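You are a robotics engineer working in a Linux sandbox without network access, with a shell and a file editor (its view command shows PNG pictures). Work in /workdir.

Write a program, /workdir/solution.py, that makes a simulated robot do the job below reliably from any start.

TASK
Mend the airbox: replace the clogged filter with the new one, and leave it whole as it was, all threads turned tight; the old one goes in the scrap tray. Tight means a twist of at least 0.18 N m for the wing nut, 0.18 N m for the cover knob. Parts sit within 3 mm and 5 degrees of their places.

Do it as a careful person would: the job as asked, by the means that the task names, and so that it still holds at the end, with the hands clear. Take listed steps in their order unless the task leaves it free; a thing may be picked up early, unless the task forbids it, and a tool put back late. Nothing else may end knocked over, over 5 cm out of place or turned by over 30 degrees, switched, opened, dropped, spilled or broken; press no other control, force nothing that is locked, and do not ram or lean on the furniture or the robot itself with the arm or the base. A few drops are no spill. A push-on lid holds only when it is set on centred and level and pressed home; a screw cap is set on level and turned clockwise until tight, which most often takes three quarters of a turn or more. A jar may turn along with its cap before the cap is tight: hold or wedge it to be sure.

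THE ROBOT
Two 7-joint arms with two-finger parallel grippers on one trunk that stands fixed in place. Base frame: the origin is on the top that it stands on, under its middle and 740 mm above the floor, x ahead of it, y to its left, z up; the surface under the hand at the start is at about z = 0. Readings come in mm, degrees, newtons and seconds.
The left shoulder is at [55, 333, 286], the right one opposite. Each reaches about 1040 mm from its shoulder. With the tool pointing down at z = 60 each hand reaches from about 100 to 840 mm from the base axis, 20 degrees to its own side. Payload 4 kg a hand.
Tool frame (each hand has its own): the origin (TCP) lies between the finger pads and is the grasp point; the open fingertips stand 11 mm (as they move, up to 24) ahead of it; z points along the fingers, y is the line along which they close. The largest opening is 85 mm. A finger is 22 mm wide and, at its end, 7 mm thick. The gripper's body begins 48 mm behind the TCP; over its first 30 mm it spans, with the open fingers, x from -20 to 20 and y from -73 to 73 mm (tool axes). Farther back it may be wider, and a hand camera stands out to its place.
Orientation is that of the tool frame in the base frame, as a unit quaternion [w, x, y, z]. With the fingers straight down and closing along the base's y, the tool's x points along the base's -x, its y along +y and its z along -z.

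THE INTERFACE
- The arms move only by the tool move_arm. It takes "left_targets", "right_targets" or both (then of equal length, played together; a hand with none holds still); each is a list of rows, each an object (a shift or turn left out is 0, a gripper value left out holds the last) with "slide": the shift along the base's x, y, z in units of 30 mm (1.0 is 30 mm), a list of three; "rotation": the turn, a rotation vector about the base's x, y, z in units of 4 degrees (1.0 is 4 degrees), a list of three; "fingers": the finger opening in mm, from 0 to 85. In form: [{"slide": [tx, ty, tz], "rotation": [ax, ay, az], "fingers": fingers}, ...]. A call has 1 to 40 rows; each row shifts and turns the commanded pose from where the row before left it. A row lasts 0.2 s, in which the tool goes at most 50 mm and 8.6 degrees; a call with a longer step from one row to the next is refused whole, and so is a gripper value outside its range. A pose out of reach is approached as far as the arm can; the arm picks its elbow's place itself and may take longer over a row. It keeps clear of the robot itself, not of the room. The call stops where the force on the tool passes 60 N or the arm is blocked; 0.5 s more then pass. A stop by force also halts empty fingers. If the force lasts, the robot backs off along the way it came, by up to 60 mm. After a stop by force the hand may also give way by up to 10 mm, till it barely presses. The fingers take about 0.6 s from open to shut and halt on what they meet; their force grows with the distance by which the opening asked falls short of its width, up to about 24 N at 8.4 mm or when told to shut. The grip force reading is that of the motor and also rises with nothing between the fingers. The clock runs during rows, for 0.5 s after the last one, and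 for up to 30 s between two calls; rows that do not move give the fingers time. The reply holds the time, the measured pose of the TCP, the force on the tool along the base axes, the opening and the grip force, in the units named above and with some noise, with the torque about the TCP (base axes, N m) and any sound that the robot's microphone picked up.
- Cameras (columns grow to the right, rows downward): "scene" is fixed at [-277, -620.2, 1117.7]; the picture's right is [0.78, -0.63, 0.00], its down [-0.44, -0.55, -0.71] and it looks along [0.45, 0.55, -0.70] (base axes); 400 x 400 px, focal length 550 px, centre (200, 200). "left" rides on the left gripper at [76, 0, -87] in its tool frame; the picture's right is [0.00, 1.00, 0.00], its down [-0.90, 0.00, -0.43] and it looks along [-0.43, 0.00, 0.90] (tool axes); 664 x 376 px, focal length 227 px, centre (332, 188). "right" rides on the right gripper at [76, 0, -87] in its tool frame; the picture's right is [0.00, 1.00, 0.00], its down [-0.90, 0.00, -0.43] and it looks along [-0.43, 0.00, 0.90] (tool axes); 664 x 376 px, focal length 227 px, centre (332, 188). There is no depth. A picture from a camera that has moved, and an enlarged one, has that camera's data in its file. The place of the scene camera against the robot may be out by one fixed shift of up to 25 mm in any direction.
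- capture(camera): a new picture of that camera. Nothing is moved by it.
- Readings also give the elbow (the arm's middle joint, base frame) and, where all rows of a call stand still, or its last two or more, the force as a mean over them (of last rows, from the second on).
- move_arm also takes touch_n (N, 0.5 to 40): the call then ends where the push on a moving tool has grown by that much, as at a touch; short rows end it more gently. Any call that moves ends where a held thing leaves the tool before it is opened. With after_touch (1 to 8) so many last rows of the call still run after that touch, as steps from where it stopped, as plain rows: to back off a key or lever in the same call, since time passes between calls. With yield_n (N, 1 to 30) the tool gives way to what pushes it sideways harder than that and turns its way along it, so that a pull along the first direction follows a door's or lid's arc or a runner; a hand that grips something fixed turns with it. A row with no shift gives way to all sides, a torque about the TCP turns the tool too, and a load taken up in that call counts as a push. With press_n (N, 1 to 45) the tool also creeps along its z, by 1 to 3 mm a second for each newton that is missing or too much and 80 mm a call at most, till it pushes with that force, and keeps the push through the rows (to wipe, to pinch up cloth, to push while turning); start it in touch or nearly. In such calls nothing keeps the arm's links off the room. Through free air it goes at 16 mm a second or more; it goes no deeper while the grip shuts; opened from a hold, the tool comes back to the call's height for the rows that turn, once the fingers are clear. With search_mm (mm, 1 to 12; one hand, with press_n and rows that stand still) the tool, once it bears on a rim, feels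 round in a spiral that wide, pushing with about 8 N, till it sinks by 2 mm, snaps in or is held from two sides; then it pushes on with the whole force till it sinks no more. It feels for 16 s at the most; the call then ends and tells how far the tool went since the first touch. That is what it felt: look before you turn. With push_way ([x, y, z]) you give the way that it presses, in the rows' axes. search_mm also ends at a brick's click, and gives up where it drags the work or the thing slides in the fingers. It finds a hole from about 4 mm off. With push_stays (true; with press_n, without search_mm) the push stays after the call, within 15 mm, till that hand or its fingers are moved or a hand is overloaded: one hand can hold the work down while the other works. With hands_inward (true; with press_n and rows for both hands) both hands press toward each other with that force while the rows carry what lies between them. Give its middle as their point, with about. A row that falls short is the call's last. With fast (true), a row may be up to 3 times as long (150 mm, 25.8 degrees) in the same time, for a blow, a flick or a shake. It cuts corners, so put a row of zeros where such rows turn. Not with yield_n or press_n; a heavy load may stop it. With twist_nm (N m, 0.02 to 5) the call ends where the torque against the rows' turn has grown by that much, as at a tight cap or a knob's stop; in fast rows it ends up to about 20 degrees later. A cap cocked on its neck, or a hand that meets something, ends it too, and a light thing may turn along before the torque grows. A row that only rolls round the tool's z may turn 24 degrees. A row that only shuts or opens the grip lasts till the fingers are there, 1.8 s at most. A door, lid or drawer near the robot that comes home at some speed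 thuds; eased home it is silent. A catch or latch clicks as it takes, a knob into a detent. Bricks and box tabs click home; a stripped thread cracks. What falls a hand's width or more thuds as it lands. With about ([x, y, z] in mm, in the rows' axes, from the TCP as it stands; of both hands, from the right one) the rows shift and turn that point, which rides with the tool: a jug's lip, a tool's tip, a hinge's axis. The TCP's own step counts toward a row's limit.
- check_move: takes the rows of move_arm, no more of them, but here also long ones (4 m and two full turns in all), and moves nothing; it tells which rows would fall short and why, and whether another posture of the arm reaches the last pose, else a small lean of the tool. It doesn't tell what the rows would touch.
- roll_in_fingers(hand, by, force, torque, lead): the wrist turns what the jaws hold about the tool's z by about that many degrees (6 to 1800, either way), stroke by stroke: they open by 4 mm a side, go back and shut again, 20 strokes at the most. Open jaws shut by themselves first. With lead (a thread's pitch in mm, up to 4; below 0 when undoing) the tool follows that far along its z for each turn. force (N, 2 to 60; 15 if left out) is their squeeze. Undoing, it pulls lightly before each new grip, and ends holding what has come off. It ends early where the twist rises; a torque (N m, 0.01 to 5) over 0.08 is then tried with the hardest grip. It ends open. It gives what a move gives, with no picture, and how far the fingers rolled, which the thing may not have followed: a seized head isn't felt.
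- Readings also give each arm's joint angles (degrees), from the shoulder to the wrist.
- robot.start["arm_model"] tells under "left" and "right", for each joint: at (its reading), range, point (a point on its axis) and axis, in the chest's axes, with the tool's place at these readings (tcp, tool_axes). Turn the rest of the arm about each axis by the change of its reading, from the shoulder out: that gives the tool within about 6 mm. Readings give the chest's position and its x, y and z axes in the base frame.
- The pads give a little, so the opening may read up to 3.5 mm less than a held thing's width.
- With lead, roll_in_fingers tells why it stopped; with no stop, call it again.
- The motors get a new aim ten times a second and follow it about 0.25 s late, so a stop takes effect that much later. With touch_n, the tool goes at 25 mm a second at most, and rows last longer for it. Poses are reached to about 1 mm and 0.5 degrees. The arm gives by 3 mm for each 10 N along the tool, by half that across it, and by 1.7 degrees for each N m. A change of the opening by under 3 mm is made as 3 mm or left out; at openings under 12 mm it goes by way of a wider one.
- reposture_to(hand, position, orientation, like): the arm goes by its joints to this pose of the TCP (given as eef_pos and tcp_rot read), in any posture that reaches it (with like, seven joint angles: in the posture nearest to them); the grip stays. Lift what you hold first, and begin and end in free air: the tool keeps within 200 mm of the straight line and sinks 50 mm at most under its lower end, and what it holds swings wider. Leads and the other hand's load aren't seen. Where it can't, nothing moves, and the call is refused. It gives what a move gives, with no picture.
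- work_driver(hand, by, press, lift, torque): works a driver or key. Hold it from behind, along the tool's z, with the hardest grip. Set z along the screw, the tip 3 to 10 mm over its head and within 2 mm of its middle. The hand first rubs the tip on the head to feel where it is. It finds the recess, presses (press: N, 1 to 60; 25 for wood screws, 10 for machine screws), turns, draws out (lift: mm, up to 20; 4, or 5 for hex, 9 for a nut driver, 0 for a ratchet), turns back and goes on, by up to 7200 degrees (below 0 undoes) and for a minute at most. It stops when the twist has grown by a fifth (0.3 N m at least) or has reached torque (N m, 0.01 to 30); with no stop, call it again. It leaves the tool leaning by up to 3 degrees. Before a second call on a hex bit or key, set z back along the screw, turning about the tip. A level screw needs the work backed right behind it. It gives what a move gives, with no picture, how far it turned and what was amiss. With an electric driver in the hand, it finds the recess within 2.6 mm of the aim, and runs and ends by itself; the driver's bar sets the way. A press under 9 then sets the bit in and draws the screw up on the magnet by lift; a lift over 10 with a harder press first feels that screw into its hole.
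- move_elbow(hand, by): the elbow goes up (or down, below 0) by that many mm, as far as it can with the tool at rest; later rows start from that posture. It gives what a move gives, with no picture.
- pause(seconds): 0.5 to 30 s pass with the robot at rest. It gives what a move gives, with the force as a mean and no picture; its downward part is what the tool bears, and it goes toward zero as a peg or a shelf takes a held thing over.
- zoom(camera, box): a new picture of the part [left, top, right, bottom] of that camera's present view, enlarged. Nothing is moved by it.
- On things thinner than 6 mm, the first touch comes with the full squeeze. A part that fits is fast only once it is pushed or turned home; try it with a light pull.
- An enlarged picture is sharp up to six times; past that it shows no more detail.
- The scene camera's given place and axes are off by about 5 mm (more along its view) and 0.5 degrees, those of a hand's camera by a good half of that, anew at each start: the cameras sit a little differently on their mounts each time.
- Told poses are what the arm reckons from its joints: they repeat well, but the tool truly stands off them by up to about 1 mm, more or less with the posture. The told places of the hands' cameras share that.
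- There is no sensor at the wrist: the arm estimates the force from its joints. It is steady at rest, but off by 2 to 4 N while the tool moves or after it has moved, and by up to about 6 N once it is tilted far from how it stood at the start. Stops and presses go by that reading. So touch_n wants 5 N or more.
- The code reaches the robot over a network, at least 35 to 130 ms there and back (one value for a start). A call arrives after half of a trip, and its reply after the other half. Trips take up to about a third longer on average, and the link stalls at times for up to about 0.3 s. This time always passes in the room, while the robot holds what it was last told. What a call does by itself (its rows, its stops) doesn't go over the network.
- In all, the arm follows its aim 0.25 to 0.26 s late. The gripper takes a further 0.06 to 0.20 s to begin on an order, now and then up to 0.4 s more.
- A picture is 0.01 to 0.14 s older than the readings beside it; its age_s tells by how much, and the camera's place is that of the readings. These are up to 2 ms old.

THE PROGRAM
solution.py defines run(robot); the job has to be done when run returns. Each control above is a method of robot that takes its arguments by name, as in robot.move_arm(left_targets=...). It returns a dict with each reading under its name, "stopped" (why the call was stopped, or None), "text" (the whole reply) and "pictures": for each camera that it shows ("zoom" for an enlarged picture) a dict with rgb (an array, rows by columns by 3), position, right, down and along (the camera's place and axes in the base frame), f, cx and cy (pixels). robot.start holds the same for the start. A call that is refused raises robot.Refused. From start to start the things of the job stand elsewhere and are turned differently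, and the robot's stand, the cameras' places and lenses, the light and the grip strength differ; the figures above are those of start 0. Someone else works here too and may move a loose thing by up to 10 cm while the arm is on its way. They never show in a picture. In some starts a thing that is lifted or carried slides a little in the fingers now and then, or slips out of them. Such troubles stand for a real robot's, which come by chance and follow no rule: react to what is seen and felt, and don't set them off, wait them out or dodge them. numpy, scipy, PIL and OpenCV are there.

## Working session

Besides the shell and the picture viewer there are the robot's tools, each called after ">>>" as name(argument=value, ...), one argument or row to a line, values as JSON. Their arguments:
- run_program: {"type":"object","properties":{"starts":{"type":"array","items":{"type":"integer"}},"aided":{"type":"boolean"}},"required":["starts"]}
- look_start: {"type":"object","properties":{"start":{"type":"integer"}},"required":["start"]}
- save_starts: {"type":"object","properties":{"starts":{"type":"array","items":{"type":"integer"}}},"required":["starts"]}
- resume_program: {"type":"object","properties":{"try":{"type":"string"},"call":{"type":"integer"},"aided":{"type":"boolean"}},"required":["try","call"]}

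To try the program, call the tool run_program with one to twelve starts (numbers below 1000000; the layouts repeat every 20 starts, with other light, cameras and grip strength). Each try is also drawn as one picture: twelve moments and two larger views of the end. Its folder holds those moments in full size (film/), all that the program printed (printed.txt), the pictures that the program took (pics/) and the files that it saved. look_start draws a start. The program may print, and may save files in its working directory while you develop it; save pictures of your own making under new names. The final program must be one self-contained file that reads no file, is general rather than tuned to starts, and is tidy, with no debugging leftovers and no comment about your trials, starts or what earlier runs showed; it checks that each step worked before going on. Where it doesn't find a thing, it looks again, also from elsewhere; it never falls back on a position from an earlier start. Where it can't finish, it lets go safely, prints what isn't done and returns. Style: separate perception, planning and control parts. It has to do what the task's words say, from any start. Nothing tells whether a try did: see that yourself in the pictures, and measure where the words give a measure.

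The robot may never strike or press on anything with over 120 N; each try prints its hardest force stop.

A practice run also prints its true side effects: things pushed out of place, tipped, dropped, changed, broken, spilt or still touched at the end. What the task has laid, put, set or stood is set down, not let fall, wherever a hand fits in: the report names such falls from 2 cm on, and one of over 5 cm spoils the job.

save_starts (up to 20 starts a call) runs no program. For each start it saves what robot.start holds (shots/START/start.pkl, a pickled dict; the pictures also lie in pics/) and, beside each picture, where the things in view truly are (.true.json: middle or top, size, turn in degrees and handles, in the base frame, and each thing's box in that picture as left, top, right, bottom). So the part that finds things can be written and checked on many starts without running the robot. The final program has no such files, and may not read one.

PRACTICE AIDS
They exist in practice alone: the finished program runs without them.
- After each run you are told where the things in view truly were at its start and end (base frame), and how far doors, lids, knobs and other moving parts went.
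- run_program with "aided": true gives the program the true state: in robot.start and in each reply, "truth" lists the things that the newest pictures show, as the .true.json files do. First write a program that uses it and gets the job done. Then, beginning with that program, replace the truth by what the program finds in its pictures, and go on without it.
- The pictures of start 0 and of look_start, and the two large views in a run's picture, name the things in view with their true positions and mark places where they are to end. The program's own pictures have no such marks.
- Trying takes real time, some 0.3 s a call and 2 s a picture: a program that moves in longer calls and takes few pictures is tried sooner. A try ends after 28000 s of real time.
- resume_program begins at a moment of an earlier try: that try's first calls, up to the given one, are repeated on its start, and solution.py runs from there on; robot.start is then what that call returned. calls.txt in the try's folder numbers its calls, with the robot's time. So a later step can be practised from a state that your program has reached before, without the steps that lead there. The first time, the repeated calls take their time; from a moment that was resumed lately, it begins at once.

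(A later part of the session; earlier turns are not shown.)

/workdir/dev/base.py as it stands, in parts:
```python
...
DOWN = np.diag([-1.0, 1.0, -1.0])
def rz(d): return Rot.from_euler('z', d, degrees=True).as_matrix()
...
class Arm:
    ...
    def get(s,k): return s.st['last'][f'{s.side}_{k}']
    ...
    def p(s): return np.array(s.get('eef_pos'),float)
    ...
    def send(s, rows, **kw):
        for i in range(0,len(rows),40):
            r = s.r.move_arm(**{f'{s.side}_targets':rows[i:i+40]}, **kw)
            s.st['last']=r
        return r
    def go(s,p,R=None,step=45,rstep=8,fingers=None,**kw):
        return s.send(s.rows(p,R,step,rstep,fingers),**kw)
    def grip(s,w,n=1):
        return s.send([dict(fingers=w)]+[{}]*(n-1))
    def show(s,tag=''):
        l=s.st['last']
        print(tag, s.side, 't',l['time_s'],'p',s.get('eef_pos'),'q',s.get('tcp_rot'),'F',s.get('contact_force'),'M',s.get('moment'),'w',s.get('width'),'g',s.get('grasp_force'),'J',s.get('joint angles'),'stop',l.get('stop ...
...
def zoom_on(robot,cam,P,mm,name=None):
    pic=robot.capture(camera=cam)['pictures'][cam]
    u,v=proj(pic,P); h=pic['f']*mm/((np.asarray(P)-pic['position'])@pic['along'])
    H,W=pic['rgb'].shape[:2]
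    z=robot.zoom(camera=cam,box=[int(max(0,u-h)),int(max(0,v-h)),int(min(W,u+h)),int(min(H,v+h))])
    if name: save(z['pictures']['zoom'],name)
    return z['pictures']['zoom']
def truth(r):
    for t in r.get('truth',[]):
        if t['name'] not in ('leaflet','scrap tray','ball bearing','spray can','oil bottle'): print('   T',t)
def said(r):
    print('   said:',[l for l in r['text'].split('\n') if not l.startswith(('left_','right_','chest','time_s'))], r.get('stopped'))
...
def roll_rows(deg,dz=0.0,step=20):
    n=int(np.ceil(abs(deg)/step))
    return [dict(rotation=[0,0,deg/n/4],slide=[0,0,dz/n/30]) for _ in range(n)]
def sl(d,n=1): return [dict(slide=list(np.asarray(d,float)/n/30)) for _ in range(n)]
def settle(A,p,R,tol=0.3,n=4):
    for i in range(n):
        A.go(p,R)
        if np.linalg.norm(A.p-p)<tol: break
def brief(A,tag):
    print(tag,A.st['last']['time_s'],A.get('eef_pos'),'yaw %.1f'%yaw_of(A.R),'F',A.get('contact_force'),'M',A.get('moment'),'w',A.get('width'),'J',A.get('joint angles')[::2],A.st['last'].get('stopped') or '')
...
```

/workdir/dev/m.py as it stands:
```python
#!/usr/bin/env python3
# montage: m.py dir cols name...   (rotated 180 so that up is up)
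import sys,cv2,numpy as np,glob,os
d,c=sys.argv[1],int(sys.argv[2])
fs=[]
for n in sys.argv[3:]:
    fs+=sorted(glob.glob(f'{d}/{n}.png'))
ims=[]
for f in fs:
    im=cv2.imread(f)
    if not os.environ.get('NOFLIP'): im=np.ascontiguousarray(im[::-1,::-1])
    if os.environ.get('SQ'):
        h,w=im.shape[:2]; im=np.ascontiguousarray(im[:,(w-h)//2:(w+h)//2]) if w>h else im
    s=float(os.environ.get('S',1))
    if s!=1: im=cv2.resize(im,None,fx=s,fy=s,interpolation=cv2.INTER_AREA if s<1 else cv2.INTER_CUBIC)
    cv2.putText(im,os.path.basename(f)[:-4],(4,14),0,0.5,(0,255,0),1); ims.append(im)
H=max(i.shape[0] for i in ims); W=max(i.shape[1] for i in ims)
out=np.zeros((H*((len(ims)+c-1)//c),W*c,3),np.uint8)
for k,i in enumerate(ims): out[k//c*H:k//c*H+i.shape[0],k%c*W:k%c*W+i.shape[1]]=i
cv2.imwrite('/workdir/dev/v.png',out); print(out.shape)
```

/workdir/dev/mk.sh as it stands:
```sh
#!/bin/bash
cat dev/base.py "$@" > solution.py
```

```bash
cd /workdir; d=$(ls -d runs/* | tail -1); echo $d; grep -v '   T' $d/printed.txt; dev/m.py $d 2 '[a-f]_*'
```

```text
runs/007_start0
 left t 2.9 p [409.7, 371.5, 400.2] q [0.077, 0.438, 0.881, -0.159] F [-0.9, 1.6, 0.7] M [-0.3, -0.17, 0.25] w 85.2 g 0.1 J [-54.8, 64.8, -134.7, 81.8, 47.6, 117.4, 175.3] stop None
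 right t 5.1 p [249.6, 149.7, 299.5] q [0.001, 0.0, 1.0, 0.0] F [0.8, 0.6, 1.6] M [-0.05, 0.06, 0.0] w 85.2 g 0.0 J [64.2, 29.4, -7.4, 68.9, 3.7, 81.9, 108.8] stop None
 right t 8.7 p [249.8, 150.1, 299.2] q [-0.002, 0.984, -0.176, 0.001] F [-0.3, 0.9, -0.7] M [-0.22, -0.07, 0.02] w 85.2 g 0.2 J [102.6, 41.4, 71.5, 70.8, -38.9, 92.6, -59.2] stop None
 right t 12.8 p [250.7, 150.0, 152.2] q [-0.002, 0.984, -0.175, -0.001] F [-1.8, 1.1, -0.5] M [-0.37, -0.21, 0.0] w 48.4 g 0.1 J [102.8, 49.5, 65.6, 87.1, -46.5, 73.6, -51.5] stop None
grip 14.1 [250.8, 150.0, 152.7] yaw 159.9 F [-3.1, 0.1, 1.7] M [-0.3, -0.32, -0.04] w 34.8 J [102.4, 65.4, -46.3, -51.7] 
pulled 16.9 [249.1, 150.3, 153.3] yaw -19.6 F [-3.4, 2.7, -7.1] M [0.0, -0.35, -0.02] w 34.8 J [36.3, -63.9, 48.1, 55.2] 
grip 21.9 [250.2, 150.0, 153.4] yaw 160.0 F [0.8, 2.5, 0.4] M [-0.38, 0.01, 0.02] w 34.8 J [103.0, 66.3, -46.9, -51.1] 
pulled 24.8 [249.7, 150.2, 153.9] yaw -19.7 F [-2.2, 2.6, -7.1] M [-0.11, 0.04, -0.04] w 34.8 J [36.3, -64.1, 48.1, 55.4] 
grip 29.5 [250.1, 150.1, 154.3] yaw 160.1 F [0.6, 1.3, 0.4] M [-0.32, -0.01, 0.02] w 34.8 J [103.0, 66.1, -46.6, -51.3] 
pulled 32.3 [250.0, 150.1, 154.9] yaw -19.9 F [-1.6, 2.3, -6.0] M [-0.23, 0.04, -0.08] w 34.8 J [36.3, -64.1, 48.2, 55.0] 
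grip 38.4 [251.4, 149.7, 155.5] yaw 160.0 F [1.0, -1.9, 0.4] M [-0.07, -0.13, -0.04] w 34.8 J [103.0, 66.3, -46.4, -51.5] 
pulled 41.2 [248.6, 150.4, 156.4] yaw -19.6 F [-2.3, 3.5, -5.3] M [-0.19, 0.05, -0.04] w 34.8 J [36.3, -64.0, 47.9, 55.4] 
grip 45.9 [250.2, 150.2, 156.6] yaw 159.7 F [0.6, 0.1, 0.7] M [-0.04, 0.08, 0.04] w 34.8 J [103.0, 66.4, -46.5, -51.6] 
pulled 48.7 [249.9, 150.2, 157.1] yaw -19.6 F [-2.8, 1.2, -5.2] M [0.07, -0.09, -0.1] w 34.8 J [36.3, -64.0, 47.8, 55.6] 
grip 53.5 [250.4, 150.1, 157.5] yaw 159.8 F [0.0, 0.6, 0.9] M [-0.21, -0.02, 0.06] w 34.8 J [103.0, 66.3, -46.3, -51.8] 
pulled 56.3 [249.5, 150.4, 157.8] yaw -19.8 F [-2.5, 3.2, -7.6] M [-0.22, 0.12, -0.04] w 34.8 J [36.1, -64.3, 47.8, 55.5] 
grip 61.0 [250.2, 150.0, 158.2] yaw 159.9 F [-0.8, 2.2, 0.8] M [-0.54, -0.05, -0.02] w 34.8 J [103.1, 66.4, -46.3, -51.8] 
pulled 63.9 [249.6, 150.5, 158.8] yaw -19.8 F [-4.2, 3.2, -8.2] M [-0.11, -0.11, 0.03] w 34.8 J [36.1, -64.3, 47.7, 55.5] 
grip 68.9 [250.0, 150.3, 158.9] yaw 160.1 F [0.1, -0.2, 1.2] M [-0.07, -0.01, 0.03] w 35.2 J [103.0, 66.4, -46.3, -51.5] 
pulled 71.7 [249.9, 150.0, 159.3] yaw -19.5 F [-2.9, 1.0, -6.7] M [-0.04, -0.06, -0.03] w 34.8 J [36.3, -64.1, 47.6, 55.8] 
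grip 76.5 [250.2, 149.9, 159.7] yaw 160.1 F [0.3, 0.9, 0.3] M [-0.4, -0.02, 0.02] w 35.2 J [103.0, 66.5, -46.4, -51.4] 
pulled 79.3 [249.5, 149.9, 160.3] yaw -19.7 F [-3.0, 2.3, -6.4] M [-0.05, 0.14, -0.04] w 35.2 J [36.2, -64.2, 47.6, 55.7] 
grip 84.3 [250.5, 149.9, 161.2] yaw 159.9 F [-0.7, 1.0, 1.1] M [-0.24, -0.1, -0.04] w 35.2 J [103.1, 66.5, -46.1, -52.0] 
pulled 87.2 [249.5, 150.0, 161.7] yaw -19.7 F [-3.7, 2.1, -4.3] M [-0.01, 0.0, -0.1] w 35.2 J [36.2, -64.3, 47.6, 55.6] 
grip 91.9 [250.1, 150.1, 161.7] yaw 160.0 F [0.2, 0.2, 1.6] M [-0.11, 0.09, 0.07] w 35.2 J [103.1, 66.5, -46.0, -51.8] 
pulled 94.7 [249.8, 150.0, 162.2] yaw -19.5 F [-4.3, 3.0, -8.2] M [-0.13, -0.05, -0.11] w 35.2 J [36.2, -64.4, 47.5, 56.0] 
grip 99.5 [250.1, 149.9, 162.7] yaw 159.9 F [0.9, 0.6, 0.2] M [-0.16, 0.12, -0.1] w 35.2 J [103.1, 66.6, -46.0, -51.8] 
pulled 102.3 [250.6, 150.3, 165.6] yaw -20.1 F [-0.2, 0.5, -0.2] M [-0.26, -0.15, -0.13] w 35.2 J [36.2, -64.4, 47.1, 55.9] 
OFF after 12
 right t 108.1 p [250.1, -9.6, 33.4] q [0.002, 0.175, 0.985, 0.0] F [-0.9, 0.0, 0.9] M [-0.17, -0.09, 0.19] w 35.2 g 23.5 J [22.6, 51.0, -56.0, 119.2, 62.6, 46.7, 41.5] stop stopped in row 6 (right hand): the force on the tool changed by as much as was asked; the commanded pose now lies on the row's line, as far along as the tool got
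   said: ["right joints allow a turn about the tool's z of: [340.0, -140.0]", "stopped in row 6 (right hand): the force on the tool changed by as much as was asked; the commanded pose now lies on the row's line, as far along as the tool got"] stopped in row 6 (right hand): the force on the tool changed by as much as was asked; the commanded pose now lies on the row's line, as far along as the tool got
 right t 116.2 p [250.1, 149.9, 128.1] q [0.0, 0.174, 0.985, -0.004] F [-0.4, 0.6, 0.4] M [-0.23, -0.11, -0.05] w 53.6 g 23.7 J [37.1, 53.9, -61.5, 85.1, 48.7, 70.9, 54.7] stop None
 right t 117.4 p [250.2, 149.9, 137.7] q [0.0, 0.174, 0.985, -0.004] F [-0.6, 1.2, -0.9] M [-0.15, -0.12, -0.13] w 53.6 g 23.5 J [37.0, 53.2, -61.9, 84.5, 48.0, 71.9, 55.3] stop None
 right t 119.6 p [250.4, 149.5, 248.4] q [-0.001, 0.173, 0.985, -0.003] F [-0.7, 0.7, -1.1] M [-0.11, -0.02, -0.09] w 53.6 g 23.4 J [36.8, 46.4, -66.8, 74.0, 41.8, 85.4, 60.8] stop None
 right t 124.7 p [369.8, 30.3, 92.3] q [0.001, 0.174, 0.985, 0.001] F [-0.3, -0.1, 1.4] M [-0.1, -0.03, 0.01] w 53.6 g 24.0 J [14.7, 54.1, -62.1, 96.6, 53.2, 63.6, 66.9] stop stopped in row 9 (right hand): the force on the tool changed by as much as was asked; the commanded pose now lies on the row's line, as far along as the tool got
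   said: ["right joints allow a turn about the tool's z of: [340.0, -120.0]", "stopped in row 9 (right hand): the force on the tool changed by as much as was asked; the commanded pose now lies on the row's line, as far along as the tool got"] stopped in row 9 (right hand): the force on the tool changed by as much as was asked; the commanded pose now lies on the row's line, as far along as the tool got
(1504, 1328, 3)
```

View /workdir/dev/v.png

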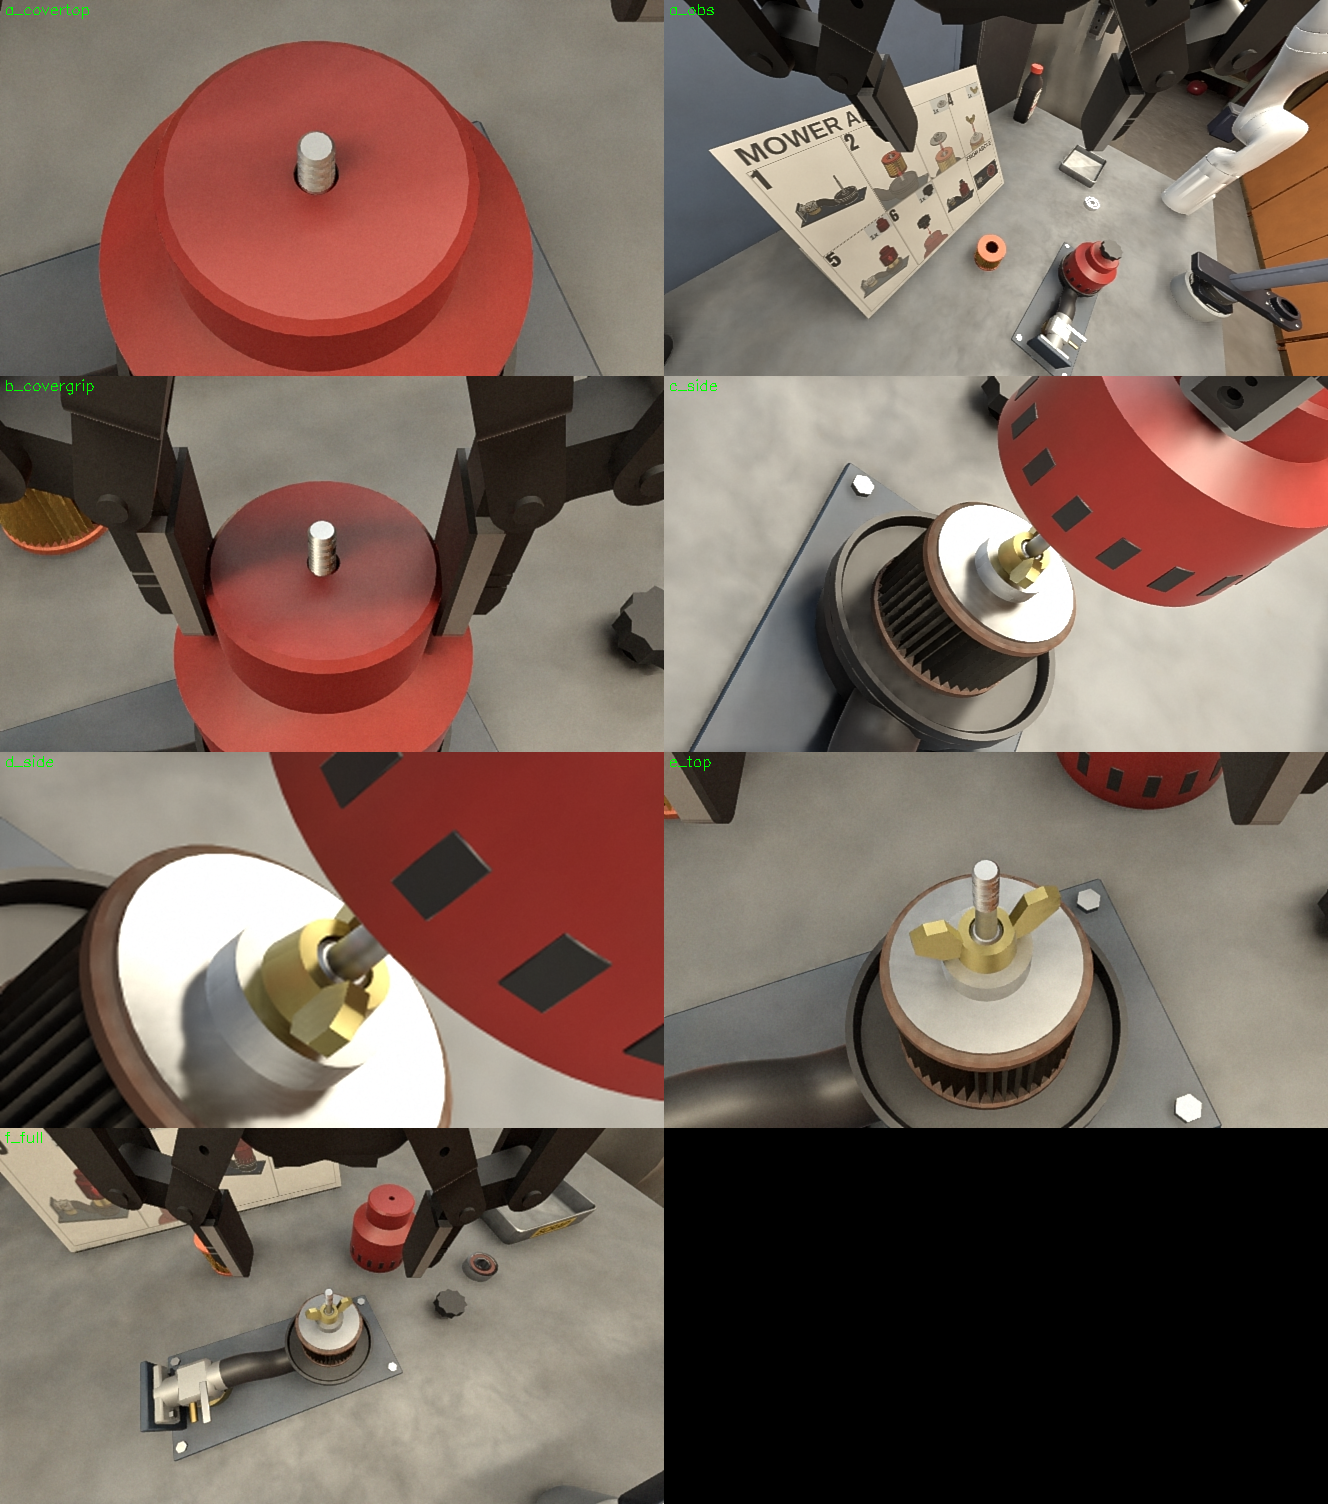

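```bash
cd /workdir; tail -1 runs/007_start0/calls.txt; cat >> dev/base.py <<'E'
def goyaw(A,p,yaw,cur,**kw):
    """move with explicit unwrapped yaw change"""
    dy=yaw-cur
    R=rz(yaw)@DOWN
    if abs(dy)>150:
        A.go((A.p+np.asarray(p))/2,rz(cur+dy/2)@DOWN,**kw)
    return A.go(p,R,**kw)
E
cat > dev/e7.py <<'E'
def run(robot):
    st={'last':robot.pause(seconds=0.5)}
    L,A=Arm(robot,'left',st),Arm(robot,'right',st)
    R=rz(-90)@DOWN
    A.go([250,150,160],R,fingers=46); settle(A,[250,150,123],R); brief(A,'at')
    zoom_on(robot,'right',[250,150,105],30,'a_open')
    A.send([dict(fingers=0)]+[{}]); brief(A,'grip')
    zoom_on(robot,'right',[250,150,105],30,'b_grip')
    A.send(roll_rows(70,0.25)); brief(A,'rolled')
    zoom_on(robot,'right',[250,150,105],30,'c_rolled')
    truth(robot.capture(camera='right'))
    z=123.25
    for i in range(20):
        A.send([dict(fingers=46)]+roll_rows(-180))
        A.go([250,150,z],rz(-200)@DOWN)
        A.send([dict(fingers=0)]+[{}]); z0=A.p[2]; brief(A,'grip')
        A.send(roll_rows(180,0.625)+sl([0,0,2.5])); brief(A,'pulled'); z+=0.625
        if A.p[2]-z0>0.625+1.5: print('OFF after',i+1); break
        A.send(sl([0,0,-2.5]))
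    zoom_on(robot,'right',[250,150,110],30,'d_off')
    truth(robot.capture(camera='right'))
    R=rz(-20)@DOWN
    A.send(sl([0,0,50],5)); brief(A,'lifted')
    zoom_on(robot,'right',A.p-[0,0,20],30,'e_held')
    zoom_on(robot,'right',[250,150,110],30,'e_stud')
    A.go([150,30,200],R); A.go([150,30,40],R)
    r=A.go([150,30,15],step=3,touch_n=5); A.show(); said(r)
    A.grip(46); A.go(A.p+[0,0,60]); zoom_on(robot,'right',[150,30,10],30,'f_nut'); truth(robot.capture(camera='right'))
    A.go([150,30,200]); A.go([250,150,200],R,fingers=40); settle(A,[250,150,115],R); A.grip(0); brief(A,'ret')
    zoom_on(robot,'right',[250,150,95],35,'g_ret')
    A.send(sl([0,0,70],7)); brief(A,'lifted')
    zoom_on(robot,'right',A.p-[0,0,20],35,'h_held')
    A.go([200,-80,200],R); A.go([200,-80,40],R)
    r=A.go([200,-80,15],step=3,touch_n=5); A.show(); said(r)
    A.grip(46); A.go(A.p+[0,0,60]); zoom_on(robot,'right',[200,-80,10],35,'i_ret'); truth(robot.capture(camera='right'))
    A.go([200,-80,200]); A.go([250,150,170],R,fingers=80); zoom_on(robot,'right',[250,150,90],45,'j_old')
    settle(A,[250,150,90],R); A.grip(0); brief(A,'old')
    A.send(sl([0,0,10],3)); brief(A,'lift');  A.send(sl([0,0,110],7)); brief(A,'lift')
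    A.go([370,-230,210],rz(-60)@DOWN); A.go([370,-230,70])
    r=A.go([370,-230,30],step=3,touch_n=5); A.show(); said(r)
    A.grip(75); A.go(A.p+[0,0,150]); zoom_on(robot,'right',[370,-230,10],90,'k_tray'); truth(robot.capture(camera='right'))
    A.go([250,150,220],R);A.go([250,150,150],R); zoom_on(robot,'right',[250,150,70],60,'l_base')
E
dev/mk.sh dev/e7.py
```

```text
80 130.2 s capture
```

>>> resume_program(
  try="007_start0",
  call=80,
  aided=true,
)

```text
start 0: the program ran to its end; ended at 305 s after 130 calls; force stops 0; side effects: none; picture: runs/008_start0/film.png
truly, at the start (base frame, mm): new filter middle [425.0, 236.0, 25.0], turned -55.0 degrees; airbox cover middle [250.0, 150.0, 80.0], turned -90.0 degrees; cover knob middle [250.0, 150.0, 136.0], turned -90.0 degrees; scrap tray top [370.0, -230.0, 4.0], turned -90.0 degrees; leaflet middle [612.0, 242.0, 133.0], turned -89.0 degrees; ball bearing middle [290.0, -90.0, 7.0], turned -85.0 degrees
truly, at the end (base frame, mm): new filter middle [425.0, 236.0, 25.0], turned -55.0 degrees; filter retainer middle [199.0, -80.0, 6.0], turned -90.0 degrees; airbox cover middle [370.0, 30.0, 44.0], turned -90.0 degrees; wing nut middle [150.0, 30.0, 10.0], turned -36.0 degrees; cover knob middle [250.0, -10.0, 12.0], turned -89.0 degrees; clogged filter middle [370.0, -230.0, 29.0], turned -130.0 degrees; scrap tray top [370.0, -230.0, 4.0], turned -90.0 degrees; ball bearing middle [290.0, -90.0, 7.0], turned -85.0 degrees; leaflet middle [612.0, 242.0, 133.0], turned -89.0 degrees; scrap tray middle [370.0, -230.0, 15.0], turned -90.0 degrees
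filter', 'centre': [425.0, 236.0, 25.0], 'size': [58.0, 58.0, 50.0], 'yaw': -55.0, 'tilt': 0, 'foot_top_z': [0.0, 50.0]}
   T {'name': 'filter retainer', 'centre': [199.0, -80.0, 6.0], 'size': [52.0, 52.0, 11.0], 'yaw': -90.0, 'tilt': 0, 'foot_top_z': [0.0, 11.0]}
   T {'name': 'airbox cover', 'centre': [370.0, 30.0, 44.0], 'size': [82.0, 82.0, 88.0], 'yaw': -90.0, 'tilt': 0, 'foot_top_z': [0.0, 88.0]}
   T {'name': 'wing nut', 'centre': [150.0, 30.0, 10.0], 'size': [37.0, 16.0, 19.0], 'yaw': -36.0, 'tilt': 0, 'foot_top_z': [0.0, 19.0]}
   T {'name': 'cover knob', 'centre': [250.0, -10.0, 12.0], 'size': [36.0, 35.0, 23.0], 'yaw': -89.0, 'tilt': 0, 'foot_top_z': [0.0, 23.0]}
   T {'name': 'clogged filter', 'centre': [250.0, 150.0, 61.0], 'size': [58.0, 58.0, 50.0], 'yaw': -90.0, 'tilt': 0, 'foot_top_z': [36.0, 86.0]}
old 287.5 [250.0, 149.5, 90.3] yaw -20.1 F [-0.2, -0.5, 0.4] M [-0.02, 0.09, -0.09] w 57.6 J [33.9, -71.0, 61.2, 46.7] 
lift 288.6 [250.4, 149.0, 100.5] yaw -20.1 F [1.2, -1.1, 0.7] M [-0.02, 0.2, -0.08] w 57.6 J [33.8, -71.5, 60.3, 47.3] 
lift 290.6 [249.3, 149.6, 210.7] yaw -20.1 F [0.4, -0.2, -1.4] M [-0.07, 0.01, -0.11] w 57.6 J [33.7, -76.8, 52.0, 53.1] 
 right t 296.9 p [370.4, -229.6, 58.5] q [0.0, 0.5, 0.866, -0.001] F [-0.9, 0.7, 1.7] M [-0.17, -0.12, 0.25] w 57.6 g 23.6 J [-28.2, 56.5, -74.2, 126.3, 68.7, 59.5, 32.6] stop stopped in row 6 (right hand): the force on the tool changed by as much as was asked; the commanded pose now lies on the row's line, as far along as the tool got
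   said: ["right joints allow a turn about the tool's z of: [350.0, -150.0]", "stopped in row 6 (right hand): the force on the tool changed by as much as was asked; the commanded pose now lies on the row's line, as far along as the tool got"] stopped in row 6 (right hand): the force on the tool changed by as much as was asked; the commanded pose now lies on the row's line, as far along as the tool got
   T {'name': 'new filter', 'centre': [425.0, 236.0, 25.0], 'size': [58.0, 58.0, 50.0], 'yaw': -55.0, 'tilt': 0, 'foot_top_z': [0.0, 50.0]}
   T {'name': 'airbox cover', 'centre': [370.0, 30.0, 44.0], 'size': [82.0, 82.0, 88.0], 'yaw': -90.0, 'tilt': 0, 'foot_top_z': [0.0, 88.0]}
   T {'name': 'cover knob', 'centre': [250.0, -10.0, 12.0], 'size': [36.0, 35.0, 23.0], 'yaw': -89.0, 'tilt': 0, 'foot_top_z': [0.0, 23.0]}
   T {'name': 'clogged filter', 'centre': [370.0, -230.0, 29.0], 'size': [58.0, 58.0, 50.0], 'yaw': -130.0, 'tilt': 0, 'foot_top_z': [4.0, 54.0]}
```

```bash
cd /workdir; d=$(ls -d runs/* | tail -1); echo $d; grep -v '   T.*\(filter\|cover\)\|said' $d/printed.txt | cut -c1-200; SQ=1 dev/m.py $d 4 '[a-l]_*'
```

```text
runs/008_start0
at 137.5 [249.7, 149.5, 123.7] yaw -90.0 F [0.4, 1.3, -0.1] M [-0.19, 0.16, -0.03] w 46.0 J [43.3, -44.5, 34.8, -5.5] 
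grip 139.0 [250.2, 149.6, 123.7] yaw -90.0 F [1.8, 1.2, 0.3] M [-0.19, 0.17, 0.02] w 14.8 J [43.2, -44.5, 34.8, -5.4] 
rolled 140.7 [250.1, 150.0, 125.0] yaw -19.9 F [0.1, -0.4, 2.2] M [-0.14, 0.0, -0.11] w 14.0 J [33.8, -75.7, 60.7, 47.3] 
   T {'name': 'wing nut', 'centre': [250.0, 150.0, 107.0], 'size': [37.0, 16.0, 19.0], 'yaw': -45.0, 'tilt': 0, 'foot_top_z': [97.0, 116.0]}
grip 146.4 [249.9, 150.0, 122.9] yaw 160.3 F [1.2, 2.2, 0.7] M [-0.07, -0.07, 0.05] w 14.8 J [96.6, 50.1, -38.0, -57.4] 
pulled 149.2 [249.8, 150.0, 124.0] yaw -19.5 F [-1.3, 3.0, -7.0] M [-0.19, -0.03, -0.01] w 14.8 J [33.4, -75.8, 61.2, 47.3] 
grip 155.4 [250.6, 150.1, 123.7] yaw 160.0 F [0.6, 1.2, 0.3] M [-0.11, 0.06, 0.02] w 14.8 J [96.4, 50.1, -38.1, -57.6] 
pulled 158.3 [249.5, 150.2, 124.8] yaw -19.6 F [-1.4, 2.3, -6.4] M [-0.02, 0.05, 0.09] w 14.4 J [33.4, -75.8, 61.0, 47.2] 
grip 164.4 [250.6, 149.7, 123.5] yaw 159.9 F [0.0, 1.1, 0.7] M [-0.15, -0.05, 0.11] w 14.8 J [96.7, 50.3, -38.1, -57.7] 
pulled 167.3 [249.5, 150.3, 124.8] yaw -19.7 F [-2.9, 3.4, -5.7] M [-0.18, 0.03, -0.05] w 14.8 J [33.5, -75.7, 60.8, 47.3] 
grip 174.1 [249.8, 150.2, 125.7] yaw 159.7 F [0.8, 0.7, 0.5] M [-0.16, 0.08, -0.1] w 14.4 J [97.1, 50.7, -38.0, -58.1] 
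pulled 176.9 [249.9, 150.4, 127.0] yaw -19.8 F [-3.3, 1.9, -4.8] M [-0.08, 0.12, -0.06] w 14.4 J [33.6, -75.8, 60.9, 47.1] 
grip 183.2 [250.8, 149.8, 125.9] yaw 160.0 F [1.2, 2.7, 0.2] M [-0.03, -0.01, -0.08] w 14.4 J [97.1, 50.9, -38.0, -57.8] 
pulled 186.0 [248.9, 150.3, 126.8] yaw -19.7 F [-1.2, 4.2, -4.2] M [-0.13, 0.13, -0.1] w 14.4 J [33.5, -75.6, 60.5, 47.4] 
grip 193.0 [250.1, 150.1, 126.3] yaw 159.7 F [0.6, 2.3, -0.4] M [-0.25, -0.19, -0.01] w 14.8 J [97.2, 51.2, -38.3, -57.8] 
pulled 195.8 [249.8, 150.2, 127.7] yaw -19.8 F [-2.7, 2.9, -5.7] M [-0.05, 0.0, -0.1] w 14.4 J [33.5, -75.7, 60.5, 47.5] 
grip 203.1 [249.2, 150.3, 127.6] yaw 160.0 F [0.9, 2.9, 0.2] M [-0.08, -0.01, 0.07] w 14.4 J [97.2, 51.0, -38.2, -57.6] 
pulled 205.9 [250.5, 149.8, 128.7] yaw -20.1 F [2.4, 1.9, -4.9] M [-0.23, 0.03, 0.09] w 14.4 J [33.4, -75.3, 60.2, 47.2] 
grip 212.8 [250.1, 150.1, 127.0] yaw 159.9 F [0.5, 1.3, 0.7] M [-0.14, -0.07, 0.03] w 14.8 J [97.2, 51.3, -38.4, -57.5] 
pulled 215.6 [250.0, 150.0, 128.2] yaw -20.1 F [0.1, 2.8, -4.0] M [-0.37, 0.05, -0.04] w 14.8 J [33.3, -75.4, 60.2, 47.2] 
grip 221.8 [250.4, 150.0, 128.4] yaw 160.1 F [1.7, 3.5, 0.3] M [-0.28, 0.2, -0.06] w 14.4 J [97.1, 51.3, -38.2, -57.4] 
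pulled 224.6 [249.9, 150.1, 129.6] yaw -20.0 F [-1.5, 3.1, -4.2] M [-0.23, 0.07, 0.04] w 14.4 J [33.4, -75.4, 59.9, 47.7] 
grip 231.4 [250.6, 150.0, 128.7] yaw 160.0 F [0.5, 1.2, -0.2] M [-0.12, -0.03, -0.12] w 14.8 J [97.2, 51.4, -38.4, -57.4] 
pulled 234.3 [249.1, 150.2, 129.5] yaw -20.0 F [-1.3, 3.7, -4.0] M [0.01, 0.17, -0.09] w 14.8 J [33.6, -75.2, 59.7, 47.8] 
grip 240.1 [250.3, 149.8, 129.4] yaw 160.2 F [-0.9, 0.6, -0.1] M [-0.07, -0.29, 0.14] w 14.8 J [97.3, 51.5, -38.3, -57.2] 
pulled 243.0 [249.3, 150.1, 130.5] yaw -19.9 F [-0.7, 2.9, -3.7] M [-0.09, 0.06, 0.01] w 14.4 J [33.5, -75.2, 59.8, 47.5] 
grip 249.2 [250.3, 150.1, 129.7] yaw 160.1 F [1.3, 1.0, 0.9] M [-0.05, 0.19, -0.08] w 14.8 J [97.1, 51.4, -38.4, -57.3] 
pulled 252.0 [249.8, 149.8, 132.5] yaw -19.6 F [-1.9, 2.4, -0.7] M [-0.09, 0.05, -0.13] w 14.8 J [33.4, -75.4, 59.7, 48.0] 
OFF after 12
   T {'name': 'wing nut', 'centre': [250.0, 150.0, 116.0], 'size': [37.0, 16.0, 19.0], 'yaw': -34.0, 'tilt': 2, 'foot_top_z': [105.0, 126.0]}
lifted 253.7 [250.3, 149.3, 183.4] yaw -19.7 F [0.4, 1.0, 0.6] M [-0.31, -0.01, -0.05] w 14.8 J [33.7, -77.1, 55.4, 51.0] 
 right t 259.3 p [150.2, 29.9, 26.8] q [0.0, 0.175, 0.984, 0.001] F [1.3, -0.2, 1.5] M [0.03, 0.17, 0.19] w 14.8 g 24.0 J [34.5, 60.2, -67.2, 119.5, 71.7, 57.5, 17.3] stop stopped in row 7 (right hand
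   T {'name': 'wing nut', 'centre': [150.0, 30.0, 10.0], 'size': [37.0, 16.0, 19.0], 'yaw': -36.0, 'tilt': 0, 'foot_top_z': [0.0, 19.0]}
ret 267.6 [250.4, 149.9, 114.9] yaw -19.6 F [0.9, -0.1, 1.3] M [-0.13, -0.04, 0.06] w 24.0 J [33.8, -73.5, 60.1, 48.0] 
lifted 270.4 [250.7, 150.4, 183.6] yaw -19.6 F [1.3, 0.6, -0.3] M [-0.12, 0.16, -0.02] w 24.0 J [33.7, -77.0, 55.1, 51.5] 
 right t 276.3 p [199.4, -79.7, 29.1] q [0.001, 0.174, 0.985, 0.002] F [0.6, 0.8, 1.2] M [-0.29, 0.1, 0.22] w 24.0 g 24.0 J [15.9, 57.7, -70.2, 134.9, 77.7, 54.6, 18.9] stop stopped in row 6 (right ha
   T {'name': 'wing nut', 'centre': [150.0, 30.0, 10.0], 'size': [37.0, 16.0, 19.0], 'yaw': -36.0, 'tilt': 0, 'foot_top_z': [0.0, 19.0]}
old 287.5 [250.0, 149.5, 90.3] yaw -20.1 F [-0.2, -0.5, 0.4] M [-0.02, 0.09, -0.09] w 57.6 J [33.9, -71.0, 61.2, 46.7] 
lift 288.6 [250.4, 149.0, 100.5] yaw -20.1 F [1.2, -1.1, 0.7] M [-0.02, 0.2, -0.08] w 57.6 J [33.8, -71.5, 60.3, 47.3] 
lift 290.6 [249.3, 149.6, 210.7] yaw -20.1 F [0.4, -0.2, -1.4] M [-0.07, 0.01, -0.11] w 57.6 J [33.7, -76.8, 52.0, 53.1] 
 right t 296.9 p [370.4, -229.6, 58.5] q [0.0, 0.5, 0.866, -0.001] F [-0.9, 0.7, 1.7] M [-0.17, -0.12, 0.25] w 57.6 g 23.6 J [-28.2, 56.5, -74.2, 126.3, 68.7, 59.5, 32.6] stop stopped in row 6 (right 
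(1504, 1504, 3)
```

View /workdir/dev/v.png

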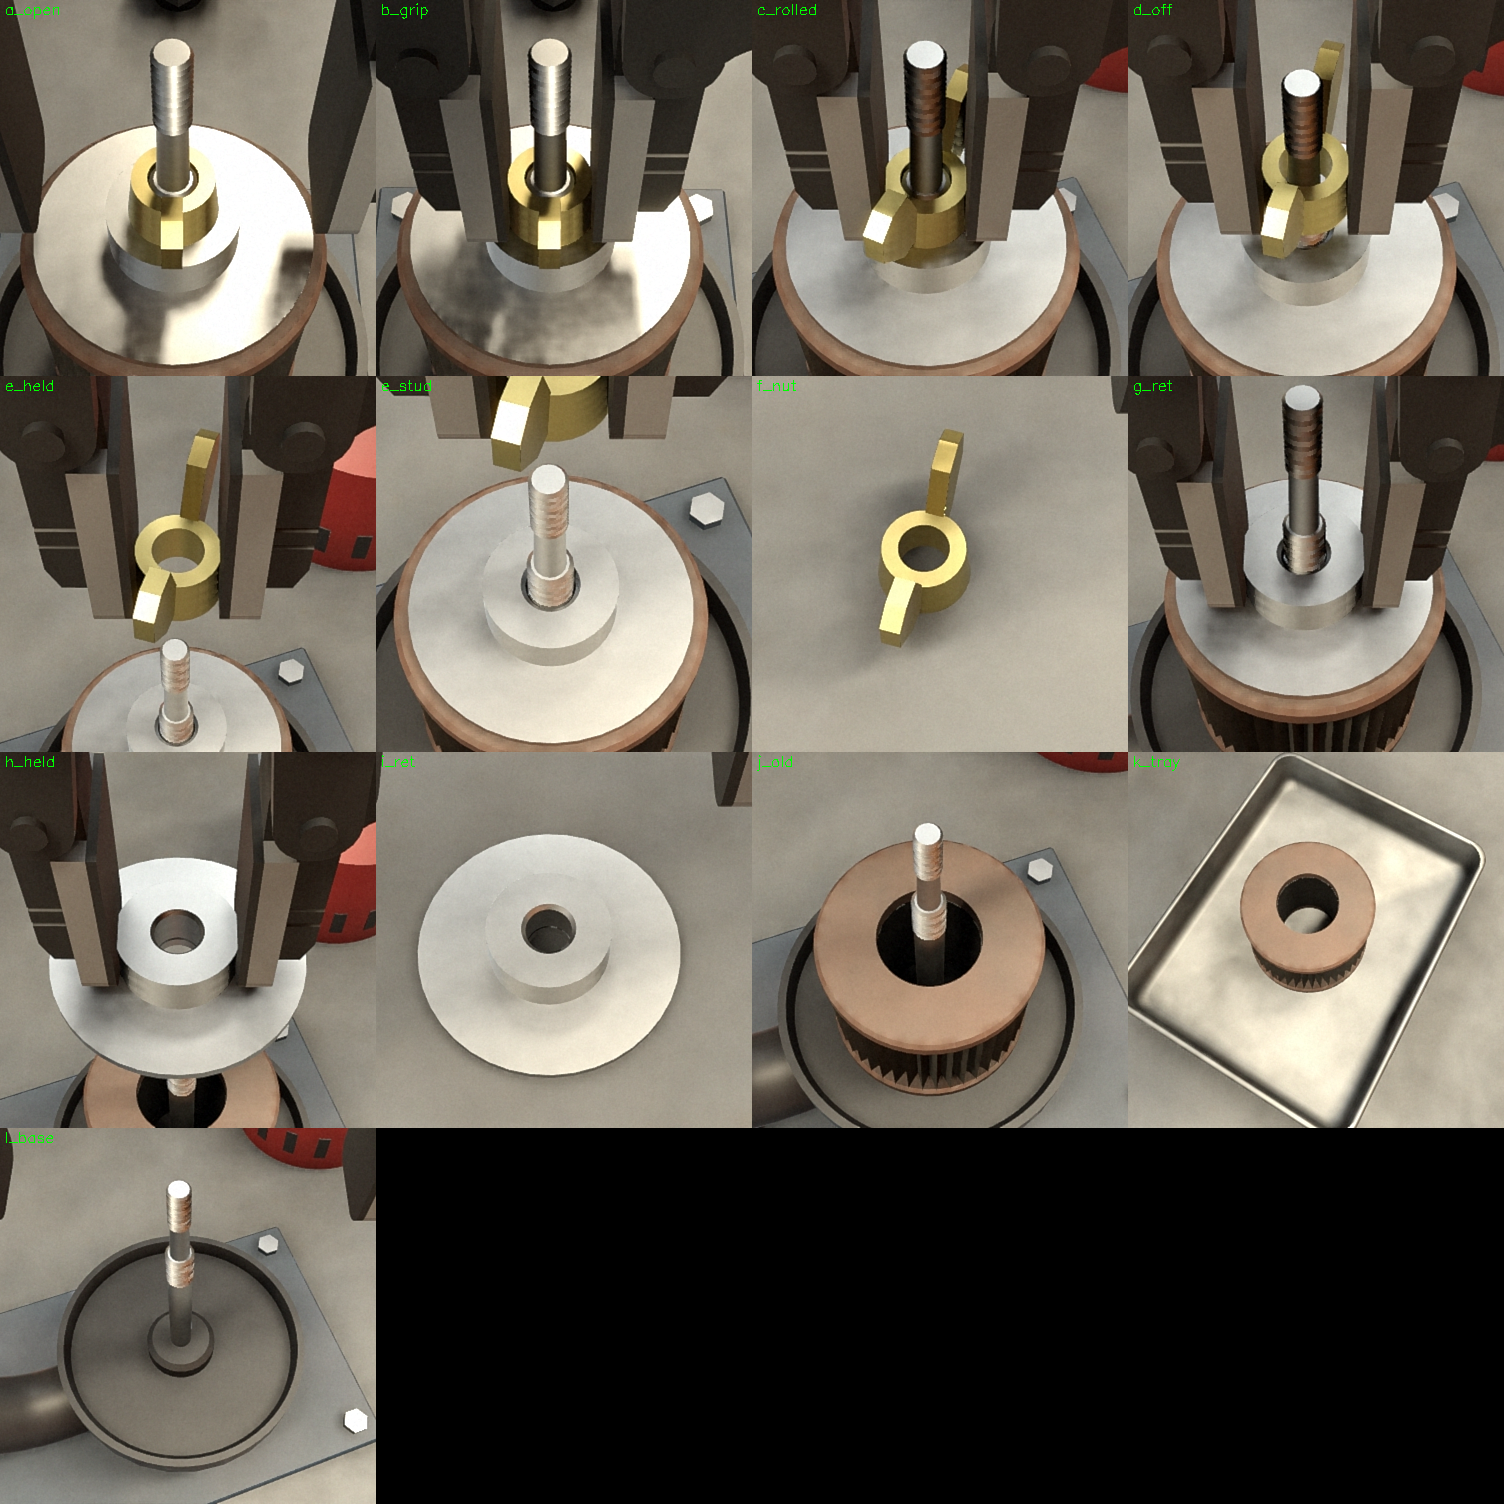

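```bash
cd /workdir; tail -1 runs/008_start0/calls.txt; cat >> dev/base.py <<'E'
def tr(robot,name,cam='right'):
    for t in robot.capture(camera=cam).get('truth',[]):
        if t['name']==name: print('   T',t['name'],t['centre'],t['yaw'],t['tilt'],t['foot_top_z']); return t
def doup(A,name,opening,pitch,tw,n=20,top=-20):
    z=A.p[2]
    for i in range(n):
        r=A.send(roll_rows(-180,-pitch/2),twist_nm=tw); brief(A,'rolled'); z-=pitch/2
        tr(A.r,name)
        if r['stopped']:
            A.st['last']=A.r.pause(seconds=0.5); brief(A,'paused'); return
        if i<2:
            z0=A.p[2]; A.send(sl([0,0,4])); brief(A,'pull'); A.send(sl([0,0,-4]))
        A.send([dict(fingers=opening)]+roll_rows(180)); A.go([250,150,z],rz(top)@DOWN)
        A.send([dict(fingers=0)]+[{}]); brief(A,'grip')
E
cat > dev/e8.py <<'E'
def run(robot):
    st={'last':robot.pause(seconds=0.5)}
    L,A=Arm(robot,'left',st),Arm(robot,'right',st)
    R=rz(-20)@DOWN
    A.go([250,150,220],R); A.go([425,236,200],R,fingers=80); A.go([425,236,110],R); A.show()
    zoom_on(robot,'right',[425,236,40],45,'a_new')
    settle(A,[425,236,54],R); A.grip(0); brief(A,'new')
    A.send(sl([0,0,160],5)); A.go([250,150,210],R); settle(A,[250,150,195],R)
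    zoom_on(robot,'right',[250,150,170],45,'b_newheld')
    settle(A,[250,150,110],R)
    r=A.go([250,150,80],step=3,touch_n=6); brief(A,'down'); tr(robot,'new filter')
    A.grip(75); A.go([250,150,200],R); zoom_on(robot,'right',[250,150,80],45,'c_newon'); tr(robot,'new filter')
    A.go([199.4,-80,200],R,fingers=40); A.go([199.4,-80,50],R); settle(A,[199.4,-80,29],R); A.grip(0); brief(A,'ret')
    A.send(sl([0,0,150],5)); A.go([250,150,180],R); settle(A,[250,150,167],R)
    zoom_on(robot,'right',[250,150,140],35,'d_ret')
    r=A.go([250,150,105],step=3,touch_n=6); brief(A,'down'); tr(robot,'filter retainer')
    A.grip(40); A.go([250,150,200],R); zoom_on(robot,'right',[250,150,80],45,'e_reton'); tr(robot,'filter retainer')
    R2=rz(-36)@DOWN
    A.go([150,30,200],R2,fingers=40); A.go([150,30,50],R2); settle(A,[150,30,26.5],R2); A.grip(0); brief(A,'nut')
    A.send(sl([0,0,150],5)); A.go([250,150,180],R); settle(A,[250,150,165],R)
    zoom_on(robot,'right',[250,150,140],30,'f_nut')
    r=A.go([250,150,115],step=3,touch_n=6); brief(A,'down'); tr(robot,'wing nut')
    zoom_on(robot,'right',[250,150,110],30,'g_nut')
    A.send(sl([0,0,-1])); brief(A,'press')
    doup(A,'wing nut',46,1.25,0.25)
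    zoom_on(robot,'right',A.p-[0,0,20],30,'h_nut')
E
dev/mk.sh dev/e8.py
```

```text
210 305.2 s zoom
```

>>> resume_program(
  try="008_start0",
  call=210,
  aided=true,
)

```text
start 0: the program ran to its end; ended at 477 s after 135 calls; force stops 0; side effects: wa nut is still touched; picture: runs/009_start0/film.png
truly, at the start (base frame, mm): new filter middle [425.0, 236.0, 25.0], turned -55.0 degrees; airbox cover middle [250.0, 150.0, 80.0], turned -90.0 degrees; cover knob middle [250.0, 150.0, 136.0], turned -90.0 degrees; scrap tray top [370.0, -230.0, 4.0], turned -90.0 degrees; leaflet middle [612.0, 242.0, 133.0], turned -89.0 degrees; ball bearing middle [290.0, -90.0, 7.0], turned -85.0 degrees
truly, at the end (base frame, mm): new filter middle [250.0, 150.0, 61.0], turned -55.0 degrees; filter retainer middle [249.0, 150.0, 92.0], turned -90.0 degrees; airbox cover middle [370.0, 30.0, 44.0], turned -90.0 degrees; wing nut middle [250.0, 150.0, 107.0], turned -28.0 degrees; cover knob middle [250.0, -10.0, 12.0], turned -89.0 degrees; clogged filter middle [370.0, -230.0, 29.0], turned -130.0 degrees; scrap tray top [370.0, -230.0, 4.0], turned -90.0 degrees; ball bearing middle [290.0, -90.0, 7.0], turned -85.0 degrees; leaflet middle [612.0, 242.0, 133.0], turned -89.0 degrees; scrap tray middle [370.0, -230.0, 15.0], turned -90.0 degrees
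.8, 127.7] yaw 159.4 F [3.8, 1.3, 0.2] M [-0.25, 0.01, 0.06] w 14.8 J [100.5, 58.3, -43.6, -54.1] 
   T wing nut [250.0, 150.0, 110.0] -15.0 0 [101.0, 120.0]
grip 424.3 [249.9, 150.1, 127.1] yaw -20.1 F [0.5, 2.3, 0.3] M [-0.16, 0.06, 0.04] w 14.8 J [34.8, -69.6, 55.5, 50.1] 
rolled 426.9 [249.9, 150.1, 126.5] yaw 159.7 F [1.0, 1.3, 1.0] M [-0.1, 0.05, 0.0] w 14.8 J [100.1, 57.8, -43.5, -53.9] 
   T wing nut [250.0, 150.0, 110.0] 167.0 0 [100.0, 119.0]
grip 432.5 [249.3, 150.4, 126.8] yaw -20.0 F [0.9, 0.9, -0.3] M [-0.12, 0.04, -0.03] w 14.8 J [34.7, -69.5, 55.6, 49.9] 
rolled 436.1 [250.3, 150.0, 126.8] yaw 159.9 F [3.6, -0.9, 1.1] M [-0.06, 0.12, -0.04] w 14.4 J [100.3, 57.9, -43.3, -53.8] 
   T wing nut [250.0, 150.0, 109.0] -6.0 0 [100.0, 119.0]
grip 441.6 [249.9, 150.1, 126.3] yaw -20.0 F [1.3, 1.0, 0.2] M [-0.18, 0.16, 0.01] w 14.8 J [34.7, -69.6, 55.6, 50.1] 
rolled 444.2 [249.7, 150.1, 126.2] yaw 160.0 F [-0.1, -0.1, 3.0] M [-0.19, 0.02, -0.19] w 14.4 J [99.9, 57.8, -43.7, -53.5] 
   T wing nut [250.0, 150.0, 108.0] -180.0 0 [99.0, 118.0]
grip 449.5 [250.2, 150.2, 125.3] yaw -20.3 F [1.8, 2.1, 0.8] M [-0.15, 0.1, -0.04] w 14.8 J [34.8, -69.5, 55.5, 50.1] 
rolled 452.6 [249.6, 150.1, 125.2] yaw 159.5 F [2.1, -0.1, -0.6] M [-0.07, 0.04, 0.05] w 14.4 J [100.4, 58.3, -44.2, -53.4] 
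   T wing nut [250.0, 150.0, 108.0] 2.0 0 [98.0, 117.0]
grip 458.0 [249.3, 150.5, 125.4] yaw -20.4 F [-0.3, 0.0, 0.1] M [-0.16, -0.14, 0.06] w 14.4 J [35.0, -69.2, 55.4, 49.9] 
rolled 460.6 [250.5, 149.8, 125.0] yaw 159.4 F [4.1, -0.2, 0.0] M [-0.09, 0.13, -0.07] w 14.4 J [100.4, 58.4, -44.2, -53.5] 
   T wing nut [250.0, 150.0, 107.0] -178.0 0 [98.0, 117.0]
grip 465.9 [249.5, 150.2, 124.1] yaw -20.1 F [2.0, 1.3, -0.1] M [0.01, 0.01, -0.01] w 14.4 J [35.1, -68.9, 55.5, 49.9] 
rolled 469.4 [250.0, 150.1, 123.9] yaw 159.7 F [1.3, 0.9, 0.6] M [-0.1, 0.08, -0.1] w 14.4 J [100.1, 57.8, -43.7, -53.8] 
   T wing nut [250.0, 150.0, 107.0] 3.0 0 [97.0, 116.0]
grip 474.7 [248.9, 150.3, 125.0] yaw -20.1 F [-0.6, 0.1, -0.1] M [-0.26, 0.12, -0.07] w 14.0 J [34.6, -69.3, 55.6, 49.8] 
rolled 475.8 [249.3, 150.7, 125.3] yaw -45.6 F [0.7, 0.5, 1.3] M [-0.07, 0.13, -0.21] w 14.0 J [39.9, -53.0, 42.1, 33.4] stopped in row 3 (right hand): the torque grew by the amount asked; the commanded pose is now the measured one
   T wing nut [250.0, 150.0, 107.0] -28.0 0 [97.0, 116.0]
paused 476.9 [249.3, 150.7, 125.3] yaw -45.5 F [0.9, 0.7, 0.9] M [-0.05, 0.18, -0.2] w 14.0 J [39.8, -53.2, 42.2, 33.5]
```

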